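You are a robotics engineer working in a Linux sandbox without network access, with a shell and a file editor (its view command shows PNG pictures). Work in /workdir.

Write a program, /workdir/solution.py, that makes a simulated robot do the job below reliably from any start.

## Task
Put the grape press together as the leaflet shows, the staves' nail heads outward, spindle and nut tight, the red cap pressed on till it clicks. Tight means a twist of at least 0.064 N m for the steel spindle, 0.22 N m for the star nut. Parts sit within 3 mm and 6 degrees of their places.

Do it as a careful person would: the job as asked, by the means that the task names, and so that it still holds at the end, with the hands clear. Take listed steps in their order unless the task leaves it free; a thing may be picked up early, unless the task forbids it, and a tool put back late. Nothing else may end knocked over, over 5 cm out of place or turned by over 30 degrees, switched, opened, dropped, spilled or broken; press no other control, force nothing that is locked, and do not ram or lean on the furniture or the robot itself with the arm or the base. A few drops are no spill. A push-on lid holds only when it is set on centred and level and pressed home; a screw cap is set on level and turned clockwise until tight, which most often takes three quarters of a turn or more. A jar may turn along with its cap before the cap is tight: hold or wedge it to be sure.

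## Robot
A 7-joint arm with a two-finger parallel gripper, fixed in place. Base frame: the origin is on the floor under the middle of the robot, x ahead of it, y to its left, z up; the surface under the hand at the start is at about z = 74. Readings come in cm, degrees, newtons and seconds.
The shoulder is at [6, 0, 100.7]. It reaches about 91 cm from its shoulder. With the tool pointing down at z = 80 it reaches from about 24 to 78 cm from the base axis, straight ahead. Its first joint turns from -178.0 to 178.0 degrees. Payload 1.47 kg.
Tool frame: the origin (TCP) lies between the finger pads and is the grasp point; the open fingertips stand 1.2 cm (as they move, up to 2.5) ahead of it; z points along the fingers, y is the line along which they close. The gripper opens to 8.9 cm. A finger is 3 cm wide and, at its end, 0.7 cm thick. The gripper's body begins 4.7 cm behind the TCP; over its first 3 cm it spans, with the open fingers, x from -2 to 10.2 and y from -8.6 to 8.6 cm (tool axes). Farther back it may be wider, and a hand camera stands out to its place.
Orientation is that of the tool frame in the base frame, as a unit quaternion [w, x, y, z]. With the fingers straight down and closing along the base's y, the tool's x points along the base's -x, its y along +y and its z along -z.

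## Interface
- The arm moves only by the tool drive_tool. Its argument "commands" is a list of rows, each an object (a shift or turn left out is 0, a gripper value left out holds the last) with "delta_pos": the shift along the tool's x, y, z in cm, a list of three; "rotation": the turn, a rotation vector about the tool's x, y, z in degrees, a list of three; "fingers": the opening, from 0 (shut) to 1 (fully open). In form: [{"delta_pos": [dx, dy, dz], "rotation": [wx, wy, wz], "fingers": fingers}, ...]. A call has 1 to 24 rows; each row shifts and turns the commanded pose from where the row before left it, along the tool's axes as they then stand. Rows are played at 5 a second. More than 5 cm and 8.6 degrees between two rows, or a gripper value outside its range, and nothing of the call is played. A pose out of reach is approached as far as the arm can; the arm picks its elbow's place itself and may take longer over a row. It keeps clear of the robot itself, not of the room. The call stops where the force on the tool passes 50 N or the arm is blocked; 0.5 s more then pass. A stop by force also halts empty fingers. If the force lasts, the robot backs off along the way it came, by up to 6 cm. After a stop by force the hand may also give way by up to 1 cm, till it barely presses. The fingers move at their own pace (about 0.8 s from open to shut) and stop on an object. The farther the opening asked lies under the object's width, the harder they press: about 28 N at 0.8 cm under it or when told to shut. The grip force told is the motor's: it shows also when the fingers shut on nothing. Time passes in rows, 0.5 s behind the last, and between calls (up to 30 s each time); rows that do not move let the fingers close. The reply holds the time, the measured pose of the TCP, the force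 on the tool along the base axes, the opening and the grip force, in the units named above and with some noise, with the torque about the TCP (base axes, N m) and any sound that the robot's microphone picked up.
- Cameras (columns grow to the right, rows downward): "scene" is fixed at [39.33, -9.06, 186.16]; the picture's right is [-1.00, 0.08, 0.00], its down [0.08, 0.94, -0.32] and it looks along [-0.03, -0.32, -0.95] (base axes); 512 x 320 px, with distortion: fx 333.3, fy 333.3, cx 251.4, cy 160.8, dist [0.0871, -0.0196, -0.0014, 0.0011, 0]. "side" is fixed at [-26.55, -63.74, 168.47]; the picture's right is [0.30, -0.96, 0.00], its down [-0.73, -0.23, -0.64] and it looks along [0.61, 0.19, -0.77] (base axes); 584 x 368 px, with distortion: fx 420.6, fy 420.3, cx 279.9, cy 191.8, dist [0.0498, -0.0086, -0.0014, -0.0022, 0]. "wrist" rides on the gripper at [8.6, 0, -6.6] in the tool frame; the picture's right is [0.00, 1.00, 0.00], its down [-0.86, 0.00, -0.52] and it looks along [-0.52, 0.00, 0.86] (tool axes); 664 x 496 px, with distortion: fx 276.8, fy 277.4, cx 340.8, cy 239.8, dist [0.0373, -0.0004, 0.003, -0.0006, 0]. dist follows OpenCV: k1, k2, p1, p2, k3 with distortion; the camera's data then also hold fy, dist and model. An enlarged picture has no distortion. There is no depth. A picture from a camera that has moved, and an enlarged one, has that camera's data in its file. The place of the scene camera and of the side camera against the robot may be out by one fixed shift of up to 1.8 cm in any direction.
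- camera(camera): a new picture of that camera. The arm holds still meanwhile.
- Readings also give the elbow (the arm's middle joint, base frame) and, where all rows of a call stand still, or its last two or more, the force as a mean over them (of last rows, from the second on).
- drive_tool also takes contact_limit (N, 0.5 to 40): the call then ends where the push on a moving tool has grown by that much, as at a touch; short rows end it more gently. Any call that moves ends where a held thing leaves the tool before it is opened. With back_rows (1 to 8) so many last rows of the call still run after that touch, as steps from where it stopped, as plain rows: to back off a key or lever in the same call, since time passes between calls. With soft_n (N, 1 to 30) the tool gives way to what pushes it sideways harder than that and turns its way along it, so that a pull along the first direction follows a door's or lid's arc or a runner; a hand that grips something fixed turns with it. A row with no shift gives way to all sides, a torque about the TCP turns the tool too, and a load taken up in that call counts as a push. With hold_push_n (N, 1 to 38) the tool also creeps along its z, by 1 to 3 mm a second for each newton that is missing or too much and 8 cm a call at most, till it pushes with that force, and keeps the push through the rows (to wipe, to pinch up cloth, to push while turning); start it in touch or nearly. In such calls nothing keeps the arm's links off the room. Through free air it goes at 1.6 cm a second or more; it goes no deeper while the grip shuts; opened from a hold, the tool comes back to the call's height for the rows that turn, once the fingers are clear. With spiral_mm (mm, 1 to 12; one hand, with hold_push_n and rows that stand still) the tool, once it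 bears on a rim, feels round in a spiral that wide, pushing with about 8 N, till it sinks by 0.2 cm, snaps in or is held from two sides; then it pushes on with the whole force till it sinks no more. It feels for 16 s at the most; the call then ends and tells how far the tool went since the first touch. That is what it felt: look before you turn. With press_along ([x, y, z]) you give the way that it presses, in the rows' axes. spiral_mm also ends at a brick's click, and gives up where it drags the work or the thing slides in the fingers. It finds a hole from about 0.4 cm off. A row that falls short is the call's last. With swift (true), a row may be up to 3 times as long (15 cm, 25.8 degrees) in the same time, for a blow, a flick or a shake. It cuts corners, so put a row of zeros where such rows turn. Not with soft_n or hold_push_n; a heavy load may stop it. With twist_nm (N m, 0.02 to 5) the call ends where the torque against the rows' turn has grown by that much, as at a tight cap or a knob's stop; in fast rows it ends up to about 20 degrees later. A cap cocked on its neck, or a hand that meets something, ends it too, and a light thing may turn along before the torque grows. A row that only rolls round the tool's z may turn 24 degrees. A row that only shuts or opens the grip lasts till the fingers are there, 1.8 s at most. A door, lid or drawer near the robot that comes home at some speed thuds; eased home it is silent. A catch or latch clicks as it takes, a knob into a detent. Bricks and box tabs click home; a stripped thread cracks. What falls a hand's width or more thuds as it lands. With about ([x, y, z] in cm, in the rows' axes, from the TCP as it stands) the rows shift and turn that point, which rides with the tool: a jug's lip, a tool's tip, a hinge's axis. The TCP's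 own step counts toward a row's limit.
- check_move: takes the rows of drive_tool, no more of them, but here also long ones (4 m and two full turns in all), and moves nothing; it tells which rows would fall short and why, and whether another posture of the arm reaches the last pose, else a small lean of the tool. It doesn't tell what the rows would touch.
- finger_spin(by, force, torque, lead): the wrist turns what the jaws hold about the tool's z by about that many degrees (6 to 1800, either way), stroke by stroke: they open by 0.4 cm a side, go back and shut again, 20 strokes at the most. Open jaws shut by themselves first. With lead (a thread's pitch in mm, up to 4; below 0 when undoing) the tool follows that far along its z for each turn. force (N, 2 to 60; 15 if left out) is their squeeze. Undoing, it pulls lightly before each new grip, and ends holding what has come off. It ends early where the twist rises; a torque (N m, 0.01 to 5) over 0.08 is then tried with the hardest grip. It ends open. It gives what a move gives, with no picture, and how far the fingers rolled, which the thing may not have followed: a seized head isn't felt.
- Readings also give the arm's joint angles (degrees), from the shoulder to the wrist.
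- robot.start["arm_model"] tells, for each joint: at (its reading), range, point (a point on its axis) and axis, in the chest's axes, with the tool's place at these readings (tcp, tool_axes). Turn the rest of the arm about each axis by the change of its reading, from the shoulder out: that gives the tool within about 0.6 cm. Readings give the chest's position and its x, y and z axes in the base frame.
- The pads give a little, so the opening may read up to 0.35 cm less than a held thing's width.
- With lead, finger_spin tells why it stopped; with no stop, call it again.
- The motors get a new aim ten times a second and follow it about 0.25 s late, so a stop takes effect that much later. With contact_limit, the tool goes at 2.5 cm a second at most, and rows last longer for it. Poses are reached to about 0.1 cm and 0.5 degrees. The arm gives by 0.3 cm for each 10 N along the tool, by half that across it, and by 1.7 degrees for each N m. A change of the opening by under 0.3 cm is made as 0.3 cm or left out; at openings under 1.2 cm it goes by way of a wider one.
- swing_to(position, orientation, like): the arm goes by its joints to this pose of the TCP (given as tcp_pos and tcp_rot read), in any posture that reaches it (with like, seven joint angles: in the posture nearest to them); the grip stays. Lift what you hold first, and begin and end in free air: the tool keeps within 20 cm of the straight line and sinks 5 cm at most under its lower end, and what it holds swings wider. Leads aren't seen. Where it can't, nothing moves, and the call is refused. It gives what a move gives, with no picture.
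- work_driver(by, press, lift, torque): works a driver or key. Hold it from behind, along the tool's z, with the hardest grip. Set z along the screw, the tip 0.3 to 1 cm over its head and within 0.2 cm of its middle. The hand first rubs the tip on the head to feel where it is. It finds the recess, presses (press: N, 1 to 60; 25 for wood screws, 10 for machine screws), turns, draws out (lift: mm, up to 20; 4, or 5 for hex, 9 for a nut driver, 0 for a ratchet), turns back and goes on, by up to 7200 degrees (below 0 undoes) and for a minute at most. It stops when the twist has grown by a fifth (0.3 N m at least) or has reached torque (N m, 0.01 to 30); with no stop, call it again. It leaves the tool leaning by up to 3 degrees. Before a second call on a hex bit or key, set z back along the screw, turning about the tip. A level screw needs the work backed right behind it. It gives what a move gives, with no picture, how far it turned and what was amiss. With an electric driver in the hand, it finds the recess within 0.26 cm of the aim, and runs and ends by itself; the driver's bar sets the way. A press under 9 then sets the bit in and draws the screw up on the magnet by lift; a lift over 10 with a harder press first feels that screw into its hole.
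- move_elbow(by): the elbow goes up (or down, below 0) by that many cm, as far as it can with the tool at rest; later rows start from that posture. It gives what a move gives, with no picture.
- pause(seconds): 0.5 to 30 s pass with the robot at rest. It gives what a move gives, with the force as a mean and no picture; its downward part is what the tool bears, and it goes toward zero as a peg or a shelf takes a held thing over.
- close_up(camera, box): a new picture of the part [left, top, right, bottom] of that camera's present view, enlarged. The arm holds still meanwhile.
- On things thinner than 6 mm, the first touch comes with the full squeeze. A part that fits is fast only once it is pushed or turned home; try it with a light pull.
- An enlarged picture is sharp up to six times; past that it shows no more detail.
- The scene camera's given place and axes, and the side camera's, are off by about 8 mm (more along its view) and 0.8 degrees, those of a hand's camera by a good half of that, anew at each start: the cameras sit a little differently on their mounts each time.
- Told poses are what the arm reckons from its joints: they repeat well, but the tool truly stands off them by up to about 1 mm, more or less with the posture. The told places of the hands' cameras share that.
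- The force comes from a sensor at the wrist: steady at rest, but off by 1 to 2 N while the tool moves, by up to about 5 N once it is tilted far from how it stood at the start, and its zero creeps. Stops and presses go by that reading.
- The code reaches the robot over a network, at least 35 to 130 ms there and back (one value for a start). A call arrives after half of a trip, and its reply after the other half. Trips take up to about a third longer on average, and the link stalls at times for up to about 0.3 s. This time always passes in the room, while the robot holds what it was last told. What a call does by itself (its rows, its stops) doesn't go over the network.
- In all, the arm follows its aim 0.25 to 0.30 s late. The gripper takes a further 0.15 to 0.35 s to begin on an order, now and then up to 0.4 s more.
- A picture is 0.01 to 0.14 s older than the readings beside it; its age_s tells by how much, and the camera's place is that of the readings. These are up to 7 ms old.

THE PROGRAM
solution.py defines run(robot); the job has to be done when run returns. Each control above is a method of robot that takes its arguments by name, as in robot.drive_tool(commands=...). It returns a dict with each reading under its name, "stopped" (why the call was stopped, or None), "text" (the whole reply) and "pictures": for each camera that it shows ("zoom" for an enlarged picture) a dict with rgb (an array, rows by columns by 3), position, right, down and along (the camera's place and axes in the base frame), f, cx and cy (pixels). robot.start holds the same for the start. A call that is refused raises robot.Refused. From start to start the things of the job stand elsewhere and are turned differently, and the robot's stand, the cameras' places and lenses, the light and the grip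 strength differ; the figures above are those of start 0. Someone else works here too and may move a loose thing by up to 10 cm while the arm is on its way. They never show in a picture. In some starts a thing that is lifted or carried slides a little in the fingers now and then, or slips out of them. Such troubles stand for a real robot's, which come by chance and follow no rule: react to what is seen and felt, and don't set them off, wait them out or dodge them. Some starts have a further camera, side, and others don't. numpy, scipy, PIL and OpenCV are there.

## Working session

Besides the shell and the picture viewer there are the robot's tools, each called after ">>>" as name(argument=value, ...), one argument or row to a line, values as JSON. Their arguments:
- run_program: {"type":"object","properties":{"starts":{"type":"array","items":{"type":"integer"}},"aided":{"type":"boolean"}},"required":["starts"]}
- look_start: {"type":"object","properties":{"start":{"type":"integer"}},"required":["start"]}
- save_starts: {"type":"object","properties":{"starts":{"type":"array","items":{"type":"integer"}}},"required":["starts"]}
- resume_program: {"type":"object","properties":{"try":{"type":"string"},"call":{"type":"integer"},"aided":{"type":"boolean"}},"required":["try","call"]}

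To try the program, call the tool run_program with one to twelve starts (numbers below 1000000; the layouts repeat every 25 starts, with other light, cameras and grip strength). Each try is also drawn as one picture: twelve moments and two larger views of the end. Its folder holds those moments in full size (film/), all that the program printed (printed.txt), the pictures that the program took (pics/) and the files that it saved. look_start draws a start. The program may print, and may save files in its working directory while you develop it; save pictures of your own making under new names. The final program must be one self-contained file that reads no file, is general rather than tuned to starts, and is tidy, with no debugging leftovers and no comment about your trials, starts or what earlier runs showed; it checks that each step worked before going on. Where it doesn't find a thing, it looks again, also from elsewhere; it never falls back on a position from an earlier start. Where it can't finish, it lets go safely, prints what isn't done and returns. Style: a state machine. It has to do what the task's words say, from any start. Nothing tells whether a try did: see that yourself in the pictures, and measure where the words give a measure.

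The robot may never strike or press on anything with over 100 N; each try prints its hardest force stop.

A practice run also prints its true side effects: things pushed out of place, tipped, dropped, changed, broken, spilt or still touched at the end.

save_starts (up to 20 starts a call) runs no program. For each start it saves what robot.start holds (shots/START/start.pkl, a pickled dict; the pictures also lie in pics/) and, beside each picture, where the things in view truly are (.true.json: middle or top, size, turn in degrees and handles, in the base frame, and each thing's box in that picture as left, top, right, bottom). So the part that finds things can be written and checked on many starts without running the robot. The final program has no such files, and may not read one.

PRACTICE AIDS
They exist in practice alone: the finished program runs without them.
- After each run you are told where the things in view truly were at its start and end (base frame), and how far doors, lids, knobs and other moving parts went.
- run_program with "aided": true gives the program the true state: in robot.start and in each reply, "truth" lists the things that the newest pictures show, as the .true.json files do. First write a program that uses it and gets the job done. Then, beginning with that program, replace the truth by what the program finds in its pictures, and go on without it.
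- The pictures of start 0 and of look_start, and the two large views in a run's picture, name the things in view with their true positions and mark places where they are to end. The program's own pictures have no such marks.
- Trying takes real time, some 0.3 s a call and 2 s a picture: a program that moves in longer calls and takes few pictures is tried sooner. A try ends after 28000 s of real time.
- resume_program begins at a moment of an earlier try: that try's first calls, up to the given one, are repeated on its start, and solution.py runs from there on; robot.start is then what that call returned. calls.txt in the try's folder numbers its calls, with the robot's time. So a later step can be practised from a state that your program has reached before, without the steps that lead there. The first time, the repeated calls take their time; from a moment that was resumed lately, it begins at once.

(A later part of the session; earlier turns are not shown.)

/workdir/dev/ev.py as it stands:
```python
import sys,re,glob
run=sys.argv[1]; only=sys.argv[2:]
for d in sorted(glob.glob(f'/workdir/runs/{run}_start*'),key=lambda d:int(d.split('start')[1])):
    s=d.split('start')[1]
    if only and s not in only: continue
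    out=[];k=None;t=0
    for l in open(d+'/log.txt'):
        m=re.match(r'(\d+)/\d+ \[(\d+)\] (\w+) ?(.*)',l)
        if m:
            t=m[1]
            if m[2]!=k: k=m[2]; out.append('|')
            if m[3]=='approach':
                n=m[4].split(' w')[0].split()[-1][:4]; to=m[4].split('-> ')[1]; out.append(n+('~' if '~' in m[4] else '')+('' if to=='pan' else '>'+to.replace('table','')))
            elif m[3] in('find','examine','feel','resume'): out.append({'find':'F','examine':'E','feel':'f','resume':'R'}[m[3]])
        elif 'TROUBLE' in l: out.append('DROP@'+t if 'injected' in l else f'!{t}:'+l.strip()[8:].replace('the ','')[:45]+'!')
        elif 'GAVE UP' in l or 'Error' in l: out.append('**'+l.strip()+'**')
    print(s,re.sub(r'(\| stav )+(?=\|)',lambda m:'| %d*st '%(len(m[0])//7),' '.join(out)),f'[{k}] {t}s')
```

>>> run_program(
  starts=[25,28,29,34,32,36],
)

```text
start 25: the program ran to its end; ended at 3482 s after 1648 calls; force stops 1, the hardest at 50 N; side effects: none; picture: runs/025_start25/film.png
truly, at the start (base frame, cm): press pan middle [51.2, -43.7, 78.3], turned -134.0 degrees; oak stave middle [60.5, -13.8, 79.2], turned -135.0 degrees; oak stave middle [64.0, -17.3, 79.2], turned -135.0 degrees; oak stave middle [67.5, -20.9, 79.2], turned -135.0 degrees; oak stave middle [71.1, -24.4, 79.2], turned -135.0 degrees; oak stave middle [74.6, -27.9, 79.2], turned -135.0 degrees; oak stave middle [56.9, -17.3, 79.2], turned -135.0 degrees; oak stave middle [60.5, -20.9, 79.2], turned -135.0 degrees; oak stave middle [64.0, -24.4, 79.2], turned -135.0 degrees; oak stave middle [67.5, -27.9, 79.2], turned -135.0 degrees; oak stave middle [71.1, -31.5, 79.2], turned -135.0 degrees; drain grid middle [33.7, -68.9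, 75.7], turned 89.0 degrees; iron hoop middle [42.9, -25.2, 74.7], turned -131.0 degrees; pressing board middle [27.0, -56.5, 78.0], turned -133.0 degrees; pressing board middle [22.4, -81.0, 78.0], turned -168.0 degrees; thrust plate middle [29.1, -39.1, 74.5], turned -119.0 degrees
truly, at the end (base frame, cm): press pan middle [51.3, -43.7, 78.3], turned -134.0 degrees; oak stave middle [58.9, -44.2, 85.4], turned 46.0 degrees; oak stave middle [64.0, -17.3, 79.2], turned -135.0 degrees; oak stave middle [67.5, -20.9, 79.2], turned -135.0 degrees; oak stave middle [71.1, -24.4, 79.2], turned -135.0 degrees; oak stave middle [74.6, -27.9, 79.2], turned -135.0 degrees; oak stave middle [63.7, -33.5, 75.2], turned -135.0 degrees; oak stave middle [60.4, -40.9, 85.4], turned 82.0 degrees; oak stave middle [64.0, -24.4, 79.2], turned -135.0 degrees; oak stave middle [67.5, -27.9, 79.2], turned -135.0 degrees; oak stave middle [71.1, -31.5, 79.2], turned -135.0 degrees; drain grid middle [54.7, -40.2, 82.7], turned 143.0 degrees; iron hoop middle [42.9, -25.2, 74.7], turned -131.0 degrees; pressing board middle [56.7, -42.0, 86.6], turned -134.0 degrees; pressing board middle [52.8, -38.3, 86.6], turned 47.0 degrees; thrust plate middle [54.8, -40.2, 91.1], turned -107.0 degrees
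Trouble in 'inject': injected
Trouble in 'prepare': there is no way to grip the spindle
Trouble in 'prepare': there is no way to grip the spindle
Trouble in 'prepare': there is no way to grip the spindle
Trouble in 'prepare': there is no way to grip the spindle
Trouble in 'prepare': there is no way to grip the spindle
Trouble in 'prepare': there is no way to grip the spindle
Trouble in 'prepare': there is no way to grip the spindle
Trouble in 'prepare': there is no way to grip the spindle
Trouble in 'inject': injected
Trouble in 'inject': injected
Trouble in 'prepare': there is no way to grip the stave
Trouble in 'inject': injected
Trouble in 'inject': injected
Trouble in 'inject': injected
Trouble in 'grasp': the fingers missed the star nut
Trouble in 'screw_nut': the star nut does not come tight
Trouble in 'find': the star nut is not to be seen
Trouble in 'find': the star nut is not to be seen
Trouble in 'find': the star nut is not to be seen
Trouble in 'find': the star nut is not to be seen
Trouble in 'find': the star nut is not to be seen
Trouble in 'find': the star nut is not to be seen
Trouble in 'inject': injected
Trouble in 'press_cap': the cap did not click
Trouble in 'press_cap': the cap did not click
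Trouble in 'press_cap': the cap did not click
Trouble in 'press_cap': the cap did not click
Trouble in 'press_cap': the cap did not click
Trouble in 'press_cap': the cap did not click
Trouble in 'press_cap': the cap did not click
Trouble in 'press_cap': the cap did not click
Trouble in 'inject': injected
Trouble in 'prepare': there is no way to grip the spout
Trouble in 'prepare': there is no way to grip the spout
Trouble in 'prepare': there is no way to grip the spout
Trouble in 'prepare': there is no way to grip the spout
Trouble in 'prepare': there is no way to grip the spout
Trouble in 'prepare': there is no way to grip the spout
Trouble in 'prepare': there is no way to grip the spout
Trouble in 'prepare': there is no way to grip the spout
Trouble in 'prepare': there is no way to grip the spout
The press is put together.
done 7 t 3481.8 real 4705

start 28: the program ran to its end; ended at 1000 s after 524 calls; force stops 0; side effects: none; picture: runs/025_start28/film.png
truly, at the start (base frame, cm): press pan middle [49.7, 42.0, 78.3], turned -52.0 degrees; oak stave middle [19.3, 59.1, 79.2], turned -62.0 degrees; oak stave middle [23.7, 61.4, 79.2], turned -62.0 degrees; oak stave middle [28.1, 63.8, 79.2], turned -62.0 degrees; oak stave middle [32.5, 66.1, 79.2], turned -62.0 degrees; oak stave middle [36.9, 68.5, 79.2], turned -62.0 degrees; oak stave middle [21.6, 54.7, 79.2], turned -62.0 degrees; oak stave middle [26.0, 57.0, 79.2], turned -62.0 degrees; oak stave middle [30.4, 59.4, 79.2], turned -62.0 degrees; oak stave middle [34.8, 61.7, 79.2], turned -62.0 degrees; oak stave middle [39.3, 64.1, 79.2], turned -62.0 degrees; drain grid middle [73.5, 26.4, 75.7], turned -58.0 degrees; iron hoop middle [31.2, 30.3, 74.7], turned -37.0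 degrees; pressing board middle [68.1, -0.4, 78.0], turned -28.0 degrees; pressing board middle [82.1, 15.0, 78.0], turned -152.0 degrees; thrust plate middle [61.6, 21.3, 74.5], turned 129.0 degrees
truly, at the end (base frame, cm): press pan middle [49.7, 42.0, 78.3], turned -52.0 degrees; oak stave middle [19.3, 59.1, 79.2], turned -62.0 degrees; oak stave middle [23.7, 61.4, 79.2], turned -62.0 degrees; oak stave middle [28.1, 63.8, 79.2], turned -62.0 degrees; oak stave middle [32.5, 66.1, 79.2], turned -62.0 degrees; oak stave middle [36.9, 68.5, 79.2], turned -62.0 degrees; oak stave middle [17.2, 53.8, 76.6], turned -159.0 degrees; oak stave middle [26.0, 57.0, 79.2], turned -62.0 degrees; oak stave middle [30.4, 59.4, 79.2], turned -62.0 degrees; oak stave middle [34.8, 61.7, 79.2], turned -62.0 degrees; oak stave middle [39.3, 64.1, 79.2], turned -62.0 degrees; drain grid middle [46.6, 45.9, 82.7], turned 68.0 degrees; iron hoop middle [31.2, 30.3, 74.7], turned -37.0 degrees; pressing board middle [68.2, -0.5, 78.0], turned -27.0 degrees; pressing board middle [82.1, 15.0, 78.0], turned -152.0 degrees; thrust plate middle [61.6, 21.3, 74.5], turned 129.0 degrees
Trouble in 'inject': injected
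Trouble in 'feel': the spindle does not go in
Trouble in 'inject': injected
Trouble in 'inject': injected
Trouble in 'carry': the arm fell short of its aim
Trouble in 'recover': it found no way there; nothing moved
Trouble in 'recover': the arm fell short of its aim
Trouble in 'recover': the arm fell short of its aim
Trouble in 'recover': the arm fell short of its aim
Trouble in 'recover': it found no way there; nothing moved
Trouble in 'recover': it found no way there; nothing moved
Trouble in 'recover': it found no way there; nothing moved
Trouble in 'recover': it found no way there; nothing moved
Trouble in 'recover': it found no way there; nothing moved
Not done: stave, stave, pressing board, pressing board, thrust plate, star nut, cap, cup, spout
done 2 t 1000.3 real 1269

start 29: the program ran to its end; ended at 1471 s after 853 calls; force stops 0; side effects: bp board0 is still touched; picture: runs/025_start29/film.png
truly, at the start (base frame, cm): press pan middle [57.5, 6.4, 78.3], turned -94.0 degrees; oak stave middle [47.0, 41.0, 79.2], turned -80.0 degrees; oak stave middle [51.9, 41.9, 79.2], turned -80.0 degrees; oak stave middle [56.8, 42.8, 79.2], turned -80.0 degrees; oak stave middle [61.7, 43.7, 79.2], turned -80.0 degrees; oak stave middle [66.7, 44.6, 79.2], turned -80.0 degrees; oak stave middle [47.9, 36.1, 79.2], turned -80.0 degrees; oak stave middle [52.8, 37.0, 79.2], turned -80.0 degrees; oak stave middle [57.7, 37.9, 79.2], turned -80.0 degrees; oak stave middle [62.6, 38.8, 79.2], turned -80.0 degrees; oak stave middle [67.6, 39.7, 79.2], turned -80.0 degrees; drain grid middle [67.6, -23.6, 75.7], turned -87.0 degrees; iron hoop middle [38.2, 17.5, 74.7], turned -86.0 degrees; pressing board middle [54.7, -19.2, 78.0],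 turned -157.0 degrees; pressing board middle [56.0, -32.8, 78.0], turned -123.0 degrees; thrust plate middle [39.7, -1.6, 74.5], turned -75.0 degrees
truly, at the end (base frame, cm): press pan middle [57.5, 6.4, 78.3], turned -94.0 degrees; oak stave middle [62.8, 14.4, 85.4], turned 122.0 degrees; oak stave middle [51.9, 41.9, 79.2], turned -80.0 degrees; oak stave middle [56.8, 42.8, 79.2], turned -80.0 degrees; oak stave middle [61.7, 43.7, 79.2], turned -80.0 degrees; oak stave middle [66.7, 44.6, 79.2], turned -80.0 degrees; oak stave middle [63.7, 10.9, 85.4], turned 86.0 degrees; oak stave middle [52.8, 37.0, 79.2], turned -80.0 degrees; oak stave middle [57.7, 37.9, 79.2], turned -80.0 degrees; oak stave middle [62.6, 38.8, 79.2], turned -80.0 degrees; oak stave middle [67.6, 39.7, 79.2], turned -80.0 degrees; drain grid middle [57.9, 11.3, 82.7], turned -51.0 degrees; iron hoop middle [38.2, 17.5, 74.7], turned -86.0 degrees; pressing board middle [49.7, 10.4, 107.0], turned 103.0 degrees; pressing board middle [60.7, 11.1, 86.6], turned -94.0 degrees; thrust plate middle [39.7, -1.6, 74.5], turned -75.0 degrees
Trouble in 'inject': injected
Trouble in 'feel': the spindle does not go in
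Trouble in 'feel': the spindle does not go in
Trouble in 'feel': the spindle does not go in
Trouble in 'feel': the spindle does not go in
Trouble in 'grasp': the fingers missed the drain grid
Trouble in 'inject': injected
Trouble in 'inject': injected
Trouble in 'inject': injected
Trouble in 'carry': the arm fell short of its aim
Trouble in 'recover': it found no way there; nothing moved
Trouble in 'recover': it found no way there; nothing moved
Trouble in 'recover': it found no way there; nothing moved
Trouble in 'recover': it found no way there; nothing moved
Trouble in 'recover': it found no way there; nothing moved
Trouble in 'recover': it found no way there; nothing moved
Trouble in 'recover': it found no way there; nothing moved
Trouble in 'recover': it found no way there; nothing moved
Trouble in 'recover': it found no way there; nothing moved
Trouble in 'recover': it found no way there; nothing moved
Trouble in 'let_go': the arm fell short of its aim
Trouble in 'park': it found no way there; nothing moved
Not done: pressing board, thrust plate, star nut, cap, cup, spout
done 5 t 1471.1 real 1761

start 34: the program ran to its end; ended at 311 s after 162 calls; force stops 0; side effects: bp spindle is still touched; picture: runs/025_start34/film.png
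truly, at the start (base frame, cm): press pan middle [39.5, 47.7, 78.3], turned -44.0 degrees; oak stave middle [8.6, 60.7, 79.2], turned -47.0 degrees; oak stave middle [12.3, 64.1, 79.2], turned -47.0 degrees; oak stave middle [15.9, 67.5, 79.2], turned -47.0 degrees; oak stave middle [19.6, 71.0, 79.2], turned -47.0 degrees; oak stave middle [23.2, 74.4, 79.2], turned -47.0 degrees; oak stave middle [12.0, 57.1, 79.2], turned -47.0 degrees; oak stave middle [15.7, 60.5, 79.2], turned -47.0 degrees; oak stave middle [19.3, 63.9, 79.2], turned -47.0 degrees; oak stave middle [23.0, 67.3, 79.2], turned -47.0 degrees; oak stave middle [26.6, 70.7, 79.2], turned -47.0 degrees; drain grid middle [65.0, 31.1, 75.7], turned -50.0 degrees; iron hoop middle [21.3, 39.0, 74.7], turned -41.0 degrees; pressing board middle [55.7, 25.5, 78.0], turned -41.0 degrees; pressing board middle [75.1, 20.1, 78.0], turned -1.0 degrees; thrust plate middle [35.1, 20.0, 74.5], turned 166.0 degrees
truly, at the end (base frame, cm): press pan middle [39.5, 47.7, 78.3], turned -44.0 degrees; oak stave middle [8.6, 60.7, 79.2], turned -47.0 degrees; oak stave middle [12.3, 64.1, 79.2], turned -47.0 degrees; oak stave middle [15.9, 67.5, 79.2], turned -47.0 degrees; oak stave middle [19.6, 71.0, 79.2], turned -47.0 degrees; oak stave middle [23.2, 74.4, 79.2], turned -47.0 degrees; oak stave middle [12.0, 57.1, 79.2], turned -47.0 degrees; oak stave middle [15.7, 60.5, 79.2], turned -47.0 degrees; oak stave middle [19.3, 63.9, 79.2], turned -47.0 degrees; oak stave middle [23.0, 67.3, 79.2], turned -47.0 degrees; oak stave middle [26.6, 70.7, 79.2], turned -47.0 degrees; drain grid middle [65.0, 31.1, 75.7], turned -50.0 degrees; iron hoop middle [21.3, 39.0, 74.7], turned -41.0 degrees; pressing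 board middle [55.7, 25.5, 78.0], turned -41.0 degrees; pressing board middle [77.6, 22.8, 78.0], turned -48.0 degrees; thrust plate middle [35.1, 20.0, 74.5], turned 166.0 degrees
Trouble in 'inject': injected
Trouble in 'lower': the arm fell short of its aim
Trouble in 'carry': it found no way there; nothing moved
Trouble in 'recover': it found no way there; nothing moved
Trouble in 'recover': it found no way there; nothing moved
Trouble in 'recover': it found no way there; nothing moved
Trouble in 'recover': it found no way there; nothing moved
Trouble in 'recover': it found no way there; nothing moved
Trouble in 'recover': it found no way there; nothing moved
Trouble in 'recover': it found no way there; nothing moved
Trouble in 'recover': it found no way there; nothing moved
Trouble in 'let_go': the arm fell short of its aim
Not done: spindle, drain grid, stave, stave, pressing board, pressing board, thrust plate, star nut, cap, cup, spout
done 0 t 310.5 real 462

start 32: the program ran to its end; ended at 377 s after 217 calls; force stops 0; side effects: bp spindle is still touched; picture: runs/025_start32/film.png
truly, at the start (base frame, cm): press pan middle [60.2, -6.5, 78.3], turned -97.0 degrees; oak stave middle [40.3, 24.1, 79.2], turned -86.0 degrees; oak stave middle [45.3, 24.5, 79.2], turned -86.0 degrees; oak stave middle [50.3, 24.9, 79.2], turned -86.0 degrees; oak stave middle [55.3, 25.3, 79.2], turned -86.0 degrees; oak stave middle [60.3, 25.6, 79.2], turned -86.0 degrees; oak stave middle [40.7, 19.1, 79.2], turned -86.0 degrees; oak stave middle [45.7, 19.5, 79.2], turned -86.0 degrees; oak stave middle [50.7, 19.9, 79.2], turned -86.0 degrees; oak stave middle [55.7, 20.3, 79.2], turned -86.0 degrees; oak stave middle [60.7, 20.6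, 79.2], turned -86.0 degrees; drain grid middle [59.9, -44.5, 75.7], turned 65.0 degrees; iron hoop middle [35.1, -3.5, 74.7], turned 1.0 degrees; pressing board middle [30.1, -38.2, 78.0], turned 40.0 degrees; pressing board middle [68.7, -31.4, 78.0], turned 23.0 degrees; thrust plate middle [36.1, -16.5, 74.5], turned 2.0 degrees
truly, at the end (base frame, cm): press pan middle [60.2, -6.5, 78.3], turned -97.0 degrees; oak stave middle [40.3, 24.1, 79.2], turned -86.0 degrees; oak stave middle [45.3, 24.5, 79.2], turned -86.0 degrees; oak stave middle [50.3, 24.9, 79.2], turned -86.0 degrees; oak stave middle [55.3, 25.3, 79.2], turned -86.0 degrees; oak stave middle [60.3, 25.6, 79.2], turned -86.0 degrees; oak stave middle [40.7, 19.1, 79.2], turned -86.0 degrees; oak stave middle [45.7, 19.5, 79.2], turned -86.0 degrees; oak stave middle [50.7, 19.9, 79.2], turned -86.0 degrees; oak stave middle [55.7, 20.3, 79.2], turned -86.0 degrees; oak stave middle [60.7, 20.6, 79.2], turned -86.0 degrees; drain grid middle [59.9, -44.5, 75.7], turned 65.0 degrees; iron hoop middle [35.1, -3.5, 74.7], turned 1.0 degrees; pressing board middle [30.1, -38.2, 78.0], turned 40.0 degrees; pressing board middle [68.7, -31.4, 78.0], turned 23.0 degrees; thrust plate middle [36.0, -16.5, 74.5], turned 2.0 degrees
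Trouble in 'inject': injected
Trouble in 'feel': the spindle does not go in
Trouble in 'carry': it found no way there; nothing moved
Trouble in 'recover': it found no way there; nothing moved
Trouble in 'recover': it found no way there; nothing moved
Trouble in 'recover': it found no way there; nothing moved
Trouble in 'recover': it found no way there; nothing moved
Trouble in 'recover': it found no way there; nothing moved
Trouble in 'recover': it found no way there; nothing moved
Trouble in 'recover': it found no way there; nothing moved
Trouble in 'recover': it found no way there; nothing moved
Trouble in 'let_go': the arm fell short of its aim
Trouble in 'park': it found no way there; nothing moved
Not done: spindle, drain grid, stave, stave, pressing board, pressing board, thrust plate, star nut, cap, cup, spout
done 0 t 376.5 real 562

start 36: the program ran to its end; ended at 3761 s after 2021 calls; force stops 1, the hardest at 50 N; side effects: none; picture: runs/025_start36/film.png
truly, at the start (base frame, cm): press pan middle [57.5, 33.3, 78.3], turned -43.0 degrees; oak stave middle [27.0, 48.6, 79.2], turned -34.0 degrees; oak stave middle [29.8, 52.8, 79.2], turned -34.0 degrees; oak stave middle [32.6, 56.9, 79.2], turned -34.0 degrees; oak stave middle [35.3, 61.1, 79.2], turned -34.0 degrees; oak stave middle [38.1, 65.2, 79.2], turned -34.0 degrees; oak stave middle [31.1, 45.8, 79.2], turned -34.0 degrees; oak stave middle [33.9, 50.0, 79.2], turned -34.0 degrees; oak stave middle [36.7, 54.1, 79.2], turned -34.0 degrees; oak stave middle [39.5, 58.3, 79.2], turned -34.0 degrees; oak stave middle [42.3, 62.4, 79.2], turned -34.0 degrees; drain grid middle [75.6, 20.6, 75.7], turned -48.0 degrees; iron hoop middle [34.8, 25.2, 74.7],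 turned -43.0 degrees; pressing board middle [67.5, 11.2, 78.0], turned -54.0 degrees; pressing board middle [84.7, 10.0, 78.0], turned 71.0 degrees; thrust plate middle [46.7, 15.5, 74.5], turned -87.0 degrees
truly, at the end (base frame, cm): press pan middle [57.5, 33.3, 78.3], turned -43.0 degrees; oak stave middle [27.2, 48.6, 79.2], turned -34.0 degrees; oak stave middle [58.1, 41.0, 85.4], turned 137.0 degrees; oak stave middle [32.6, 56.9, 79.2], turned -34.0 degrees; oak stave middle [35.4, 61.0, 79.2], turned -34.0 degrees; oak stave middle [38.2, 65.2, 79.2], turned -34.0 degrees; oak stave middle [33.4, 48.8, 80.1], turned -6.0 degrees; oak stave middle [34.5, 50.6, 79.2], turned -34.0 degrees; oak stave middle [59.6, 37.8, 85.4], turned 101.0 degrees; oak stave middle [39.5, 58.3, 79.2], turned -34.0 degrees; oak stave middle [42.3, 62.4, 79.2], turned -34.0 degrees; drain grid middle [54.0, 36.7, 82.7], turned -50.0 degrees; iron hoop middle [34.8, 25.2, 74.7], turned -43.0 degrees; pressing board middle [55.7, 38.8, 86.6], turned -42.0 degrees; pressing board middle [50.2, 33.6, 86.8], turned 132.0 degrees; thrust plate middle [57.9, 49.1, 75.2], turned 129.0 degrees
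Trouble in 'inject': injected
Trouble in 'examine': a place is out of the camera's reach
Trouble in 'examine': a place is out of the camera's reach
Trouble in 'examine': a place is out of the camera's reach
Trouble in 'examine': a place is out of the camera's reach
Trouble in 'examine': a place is out of the camera's reach
Trouble in 'examine': a place is out of the camera's reach
Trouble in 'examine': a place is out of the camera's reach
Trouble in 'examine': a place is out of the camera's reach
Trouble in 'grasp': the fingers missed the drain grid
Trouble in 'inject': injected
Trouble in 'inject': injected
Trouble in 'prepare': there is no way to grip the stave
Trouble in 'feel': the stave does not go in
Trouble in 'feel': the stave does not go in
Trouble in 'feel': the stave does not go in
Trouble in 'feel': the stave does not go in
Trouble in 'prepare': there is no way to grip the stave
Trouble in 'inject': injected
Trouble in 'feel': the pressing board does not go in
Trouble in 'feel': the pressing board does not go in
Trouble in 'feel': the pressing board does not go in
Trouble in 'feel': the pressing board does not go in
Trouble in 'inject': injected
Trouble in 'carry': it slipped out of the fingers
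Trouble in 'inject': injected
Trouble in 'screw_nut': the star nut does not come tight
Trouble in 'find': the star nut is not to be seen
Trouble in 'find': the star nut is not to be seen
Trouble in 'find': the star nut is not to be seen
Trouble in 'find': the star nut is not to be seen
Trouble in 'find': the star nut is not to be seen
Trouble in 'find': the star nut is not to be seen
Trouble in 'find': the star nut is not to be seen
Trouble in 'inject': injected
Trouble in 'press_cap': the cap did not click
Trouble in 'prepare': there is no way to grip the cap
Trouble in 'prepare': there is no way to grip the cap
Trouble in 'prepare': there is no way to grip the cap
Trouble in 'prepare': there is no way to grip the cap
Trouble in 'prepare': there is no way to grip the cap
Trouble in 'prepare': there is no way to grip the cap
Trouble in 'prepare': there is no way to grip the cap
Trouble in 'inject': injected
Trouble in 'inject': injected
The press is put together.
done 8 t 3761.2 real 4832
```

```bash
cd /workdir/dev; python ev.py 025 | sed 's/\(!\([0-9]*\):it found no way there; nothing moved! \)\{2,\}/NOWAY.. /g' | cut -c1-900; for s in 28 29 34 32; do grep -n -B6 -m1 "fell short\|no way there" ../runs/025_start$s/log.txt | cut -c1-330; echo; done
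```

```text
25 | spin DROP@82 F E !122:there is no way to grip spindle! E !150:there is no way to grip spindle! E !176:there is no way to grip spindle! E !204:there is no way to grip spindle! E !231:there is no way to grip spindle! E !257:there is no way to grip spindle! E !284:there is no way to grip spindle! E !312:there is no way to grip spindle! **GAVE UP spindle** grid DROP@339 F E grid f | stav DROP@429 F E !466:there is no way to grip stave! stav | 1*st | boar DROP@577 F E boar>106 E boar>0 E boar | boar>0 E boar | plat DROP@880 F E plat | nut DROP@958 F E nut !1012:fingers missed star nut! E F E nut !1101:star nut does not come tight! E F E F E F !1492:star nut is not to be seen! F E F !1697:star nut is not to be seen! F !1820:star nut is not to be seen! F !1934:star nut is not to be seen! F !2048:star nut is not to be seen! F E F !2290:star nut is not to be seen! **GAVE UP star nut** cap DR
28 | spin DROP@83 F E spin>90 E spin>stand E spin>stand F E spin>stand f f f f f f f f !415:spindle does not go in! E spin>stand f f f f f E spin | grid DROP@733 F E grid | stav DROP@842 F E stav>89 E stav>rack !964:arm fell short of its aim! !970:it found no way there; nothing moved! !970:arm fell short of its aim! !971:arm fell short of its aim! !972:arm fell short of its aim! NOWAY.. [2] 1000s
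29 | spin DROP@85 F E spin>stand f f f f f f f f !220:spindle does not go in! E spin>stand f f f f f f f f !362:spindle does not go in! E spin>stand f f f f f f f f !498:spindle does not go in! E spin>stand f f f f f f f f !634:spindle does not go in! E spin>stand f f E spin | grid !917:fingers missed drain grid! E grid DROP@976 F E grid | stav DROP@1082 F E stav>89 E stav | 1*st | boar DROP@1274 F boar | E boar>106 E boar>0 !1442:arm fell short of its aim! NOWAY.. !1457:arm fell short of its aim! !1463:it found no way there; nothing moved! [5] 1471s
32 | spin DROP@88 F E spin>90 E spin>stand f E spin f f f f f f f f !334:spindle does not go in! f NOWAY.. !366:arm fell short of its aim! !372:it found no way there; nothing moved! [0] 376s
34 | spin DROP@84 F E spin>stand E spin>90 !215:arm fell short of its aim! f E spin>stand NOWAY.. !299:arm fell short of its aim! [0] 310s
36 | spin DROP@81 F E !125:a place is out of camera's reach! E !128:a place is out of camera's reach! E !130:a place is out of camera's reach! E !132:a place is out of camera's reach! E !134:a place is out of camera's reach! E !136:a place is out of camera's reach! E !138:a place is out of camera's reach! E !141:a place is out of camera's reach! **GAVE UP spindle** grid !151:fingers missed drain grid! E grid DROP@196 F E grid | stav DROP@286 F E !326:there is no way to grip stave! stav f f f f f f f f !450:stave does not go in! f f f f f f f f !529:stave does not go in! f f f f f f f f !603:stave does not go in! f f f f f f f f !681:stave does not go in! f f f f !733:there is no way to grip stave! stav | 1*st | boar DROP@812 F E boar>106 E boar>0 E boar f f f | boar f f f f f f f f !1151:pressing board does not go in! f f f f f f f f !1226:pressing board does not go in! f f f f f f f f !
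391-      pic 81 err [0. 0. 0.] q [113  37 -19 155   1 -70  13]
392-      fit stave r0.25 s0.85 [ 0.07 -0.01 -0.  ] [-0.2  0.   0.2]
393-      colour 0.20
394-959/1229 [2] grasp 
395-964/1234 [2] carry w 2.8 F [ 1.1 -0.8  0.2]
396-      text t: 969.5 tcp_pos: [13.11, 53.54, 91.29] tcp_rot: [0.107, 0.168, 0.923, 0.328] ft_force: [0.7, -1.0, -0.2] moment: [0.12, 0.11, 0.07] gripper_width: 2.8 grip_force: 21.5 joint angles: [37.9, 40.8, 75.9, 119.4, 85.1, -59.0, -175.5] elbow: [18.82, 16.42, 122.0] out of reach, approached as far as the ar
397:   TROUBLE the arm fell short of its aim

703-1388/1689 [5] approach pressing board w4.0 o5.6 take [-21.  50.  77.  56.  -9.  10.] leave [-24.  54.  80.   5.  50.  96.] -> table0
704-      pic 123 err [0. 0. 0.] q [-174  -30  164  159   16  -62   13]
705-      fit pressing board r0.25 s0.86 [-0.04  0.02 -0.01] [-0.6 -0.7 -0. ]
706-1418/1708 [5] grasp 
707-1442/1724 [5] carry w 4.06 F [-0.6 -0.4 -0.4]
708-      text t: 1448.7 tcp_pos: [54.05, -20.54, 84.22] tcp_rot: [0.314, -0.664, 0.675, -0.074] ft_force: [-0.7, -0.2, -0.4] moment: [0.04, -0.05, -0.02] gripper_width: 4.06 grip_force: 25.7 joint angles: [-175.3, -65.8, 108.7, 102.5, -79.7, -89.7, 174.9] elbow: [33.71, -2.71, 111.2] out of reach, approached as f
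709:   TROUBLE the arm fell short of its aim

71-      fit spindle r0.70 s0.65 [-0.11  0.01  0.01] [ 0.1 -3.4  0.4]
72-      fit spindle r0.70 s0.49 [-0.12  0.01 -0.09] [ 0.1 -0.8  0.3]
73-      fit spindle r0.70 s0.90 [-0.01 -0.    0.02] [ 0.  0. -0.]
74-      fit spindle r0.70 s0.28 [-0.09  0.01 -0.08] [-0.4  1.  -0.4]
75-215/331 [0] lower 
76-      text t: 216.0 tcp_pos: [64.66, 4.18, 79.59] tcp_rot: [0.051, 0.946, 0.175, -0.268] ft_force: [-0.1, -0.5, -2.0] moment: [0.05, 0.02, -0.03] gripper_width: 1.2 grip_force: 23.8 joint angles: [12.0, 74.7, -18.9, 27.6, 8.6, 109.2, -18.4] elbow: [35.32, 4.48, 103.59] out of reach, approached as far as the ar
77:   TROUBLE the arm fell short of its aim

186-      pic 35 err [0. 0. 0.] q [  10   -2  -44  134  125    1 -127]
187-      fit spindle r0.25 s0.58 [-0.   -0.    0.01] [0.  0.3 0. ]
188-349/522 [0] lower 
189-      stop stopped in row 4: the force on the tool changed by as much as was asked; the commanded pose now lies on the ro  [ 44.73 -32.9   91.42] F [1.5, -0.2, -1.6] M [-0.14, 0.12, -0.15] w 1.12
190-351/526 [0] feel [ 0.05 -0.05  3.96] F [ 1.5 -0.2 -1.6]
191-353/527 [0] carry w 1.12 F [ 1.4  0.  -2.8]
192:   TROUBLE it found no way there; nothing moved
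```

```bash
cd /workdir/dev; for s in 28 29 32 34; do echo $s; grep "pic\|approach\|text" ../runs/025_start$s/log.txt | sed 's/err \[0. 0. 0.\] q//; s/.*joint angles: \(\[[^]]*\]\).*/ SHORT \1/; s/  */ /g; s/.*approach/\nA/' | tr -d '\n' | sed 's/A /\nA /g; s/pic //g; s/\. / /g' | tail -4 | cut -c1-700; echo; done; tail -22 ../runs/025_start32/calls.txt | head -8
```

```text
28
A drain grid w2.2 o3.8 take [ 30 69 80 3 -23 82.] leave [ 48 60 86 35 6 -10.] -> pan 65 [ 52 52 -22 63 -6 67 92] 66 [ 42 2 6 120 15 22 -23] 67 [ 38 14 13 126 27 6 -35]
A stave w0.8 o2.4 take [ 74 57 85 0 0 -44.] leave [ 48 67 91 0 0 100.] -> pan 68 [ 59 22 18 98 -8 61 -38] 69 [ 52 22 24 98 -10 62 -70] 70 [73 20 3 98 -1 61 77] 71 [71 20 2 92 -1 68 77] 72 [ 53 22 21 91 -8 69 -71] 73 [ 48 14 14 119 -4 47 -43] 74 [ 58 14 7 120 -2 47 38] 75 [ 69 17 -4 115 2 48 115]
A stave w2.8 o3.6 take [ 61 48 77 -0 -0 -39.] leave [92 53 77 -0 0 2.] -> table89 76 [ 46 14 15 124 -5 42 -35] 77 [ 72 26 21 115 -14 41 12] 78 [ 79 23 16 107 -8 51 41] 79 [ 65 25 29 107 -15 52 -36] 80 [ 91 25 3 103 -1 52 117]
A stave w2.8 o4.4 take [92 52 77 60 -2 2.] leave [ 76 55 83 20 -22 -132.] -> rack 81 [113 37 -19 155 1 -70 13] SHORT [37.9, 40.8, 75.9, 119.4, 85.1, -59.0, -175.5] SHORT [41.4, 33.4, 69.6, 119.5, 89.8, -52.6, -175.4] SHORT [41.3, 33.3, 69.9, 119.1, 90.3, -52.7, -175.9] SHORT [41.0, 32.9, 70.0, 119.7, 89.8, -52.4, -175.2] SHORT [40.7, 32.5, 70.4, 119.7, 90.3, -52.4, -175.4] SHORT [40.5, 32.4, 70.6, 119.5, 90.7, -52.4, -175.9] SHORT [40.5, 32.3, 70.7, 119.4, 90.9, -52.4, -176.1] SHORT [39.0, 33.7, 73.0, 119.8, 89.3, -54.1, -175.4] SHORT [39.8, 32.3, 71.7, 119.7, 90.4, -52.7, -175.6] SHORT [39.2, 32.9, 72.5, 119.6, 90.1, -53.3, -175.9] SHORT [22.3, 30.2, 19.0, 55.4, 170.6, -95.0, -175.2] SHORT 

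29
A pressing board w4.0 o5.6 take [-21 52 83 -0 0 46.] leave [12 55 91 -0 0 16.] -> pan 109 [ 11 16 -34 113 11 54 39] 110 [ 21 12 -30 105 7 64 72] 111 [ 5 11 -16 105 3 65 -79]
A pressing board w4.0 o5.6 take [-33 59 83 0 0 -0.] leave [12 55 91 -0 0 16.] -> pan 112 [-10 29 -29 94 15 61 -10] 113 [ 5 13 8 87 -2 80 17] 114 [ 5 15 7 99 -2 66 17] 115 [-14 31 -3 90 2 59 -1] 116 [ -2 35 -17 86 11 61 75] 117 [-26 34 11 86 -7 60 -77]
A pressing board w4.0 o5.6 take [ -19 64 77 -4 6 -135.] leave [-21 51 77 7 -1 9.] -> table106 118 [ -35 48 21 71 -10 68 -132] 119 [-19 18 -2 126 -1 30 9] 120 [-20 16 -2 112 1 52 -1] 121 [ -9 19 -12 110 5 52 78] 122 [-30 18 7 110 -3 52 -79]
A pressing board w4.0 o5.6 take [-21 50 77 56 -9 10.] leave [-24 54 80 5 50 96.] -> table0 123 [-174 -30 164 159 16 -62 13] SHORT [-175.3, -65.8, 108.7, 102.5, -79.7, -89.7, 174.9] SHORT [-175.4, -63.4, 109.1, 102.6, -81.9, -88.8, 175.4] SHORT [-175.4, -61.2, 109.5, 103.2, -83.4, -87.9, 175.2] SHORT [-175.4, -58.8, 110.0, 103.5, -85.2, -86.9, 175.5] SHORT [-175.4, -56.6, 110.4, 104.2, -86.8, -85.9, 175.3] SHORT [-175.1, -54.3, 110.5, 105.0, -88.3, -84.8, 175.1] SHORT [-175.5, -52.5, 111.0, 104.8, -89.8, -84.5, 175.2] SHORT [-175.4, -50.6, 111.0, 105.2, -91.0, -83.9, 175.2] SHORT [-175.2, -50.4, 110.7, 105.3, -91.3, -84.1, 175.3] SHORT [-175.1, -50.1, 110.3, 105.0, -91.6, -84.3, 175.8] SHORT 

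32
A spindle w1.2 o2.8 take [-40 52 88 -0 -0 10.] leave [ -2 55 94 0 -0 -95.] -> pan 9 [-46 11 6 108 -2 62 11] 10 [-45 12 22 104 -5 65 -73] 11 [-29 12 7 104 -2 64 77] 12 [-29 4 1 132 0 44 117] 13 [-30 0 2 136 0 43 36] 14 [-31 1 0 136 0 43 -46]
A spindle w1.2 o2.8 take [-28 40 77 -0 0 17.] leave [-57 62 77 0 0 -78.] -> table90 15 [-29 0 0 142 0 38 17] 16 [-58 40 2 91 -1 50 -77] 17 [-53 35 -2 87 1 58 -47] 18 [-39 35 -16 88 11 59 29] 19 [-38 40 -19 81 14 62 108]
A spindle w1.2 o2.8 take [-55 62 77 11 49 -77.] leave [-37 52 85 -2 -40 -88.] -> stand 20 [ -83 44 12 89 47 64 -124] 21 [-26 22 4 103 -41 75 -54] 22 [-25 22 4 102 -40 75 -54] 23 [-40 9 -2 111 0 59 -46] 24 [-32 9 -7 112 1 59 35] 25 [-26 13 -14 107 4 61 114]
A spindle w1.2 o2.8 take [-40 52 88 0 0 -8.] leave [ -2 55 94 0 -0 -95.] -> pan 26 [-35 11 -6 107 1 62 -9] 27 [-21 16 22 99 -6 66 -91] 28 [ -31 20 24 95 15 71 -107] 29 [ -31 20 24 95 16 71 -108] 30 [ -40 31 26 89 32 82 -119] 31 [ -40 31 26 89 31 82 -118] 32 [ -40 31 26 88 32 83 -119] 33 [ -40 31 26 89 32 82 -119] 34 [ -40 31 26 88 32 83 -119] 35 [ 10 -2 -44 134 125 1 -127] SHORT [118.9, -34.9, -83.0, 24.2, 107.5, -93.5, -173.2] SHORT [118.3, -34.8, -82.5, 24.8, 107.5, -93.4, -172.9] SHORT [118.0, -34.7, -82.0, 25.2, 107.4, -93.5, -172.6] SHORT [117.6, -34.8, -80.9, 25.8, 106.7, -93.5, -172.3] SHORT [118.8, -34.7, -81.1, 24.2, 105.9, -94.0, -173.1] SHORT [118.1, -34.7, -80.3, 25.1, 105.8, -94

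34
A spindle w1.2 o2.8 take [10 53 88 0 -0 0.] leave [ 60 59 94 -0 -0 -86.] -> pan 9 [ 25 12 -16 107 4 62 -2] 10 [ 22 13 -3 102 1 65 -77] 11 [ 38 14 -18 102 5 65 73] 12 [ 26 30 -17 97 10 56 30] 13 [ 29 34 -21 91 14 58 108] 14 [ 4 29 7 97 -4 54 -43]
A spindle w1.2 o2.8 take [ 11 61 77 -18 8 22.] leave [10 50 84 70 -0 0.] -> stand 15 [ 8 62 -2 43 8 95 18] 16 [-14 27 26 156 4 -71 -12] 17 [ 37 11 -30 110 7 60 -51] 18 [ 47 12 -38 110 9 60 30] 19 [ 44 16 -36 105 11 62 109]
A spindle w1.2 o2.8 take [ 8 51 83 25 55 -66.] leave [ 4 59 77 -29 -9 -17.] -> table90 20 [ 2 21 -24 122 74 75 -141] 21 [ 14 68 -19 39 9 103 -19] SHORT [12.0, 74.7, -18.9, 27.6, 8.6, 109.2, -18.4] 22 [ -9 12 5 123 52 50 -115] 23 [ -9 12 5 123 52 50 -114] 24 [ 2 14 8 106 -2 61 -115] 25 [ 8 10 1 111 0 60 -36] 26 [ 14 10 -3 110 1 60 46]
A spindle w1.2 o2.0 take [ 11 47 79 -11 -27 -67.] leave [10 50 81 70 -0 0.] -> stand 27 [ 17 24 8 108 -28 71 -39] SHORT [-133.3, -13.6, 112.5, 27.7, 33.2, 75.5, -6.9] SHORT [-141.0, -15.5, 115.0, 23.1, 38.0, 78.0, -6.6] SHORT [-140.9, -15.5, 115.0, 23.1, 38.0, 77.9, -6.6] SHORT [-140.9, -15.5, 115.0, 23.1, 38.0, 77.9, -6.6] SHORT [-140.9, -15.5, 115.0, 23.1, 38.0, 77.9, -6.6] SHORT [-140.9, -15.5, 115.0, 23.1, 38.0, 77.9, -6.6] SHORT [-140.9, -15.5, 115.0, 23.1, 38.0, 77.9, -6.6]

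186 346.9 s drive_tool
187 347.9 s move_elbow
188 348.8 s drive_tool
189 348.9 s camera
190 350.0 s drive_tool
191 351.4 s drive_tool
192 352.6 s drive_tool
193 353.5 s drive_tool
```

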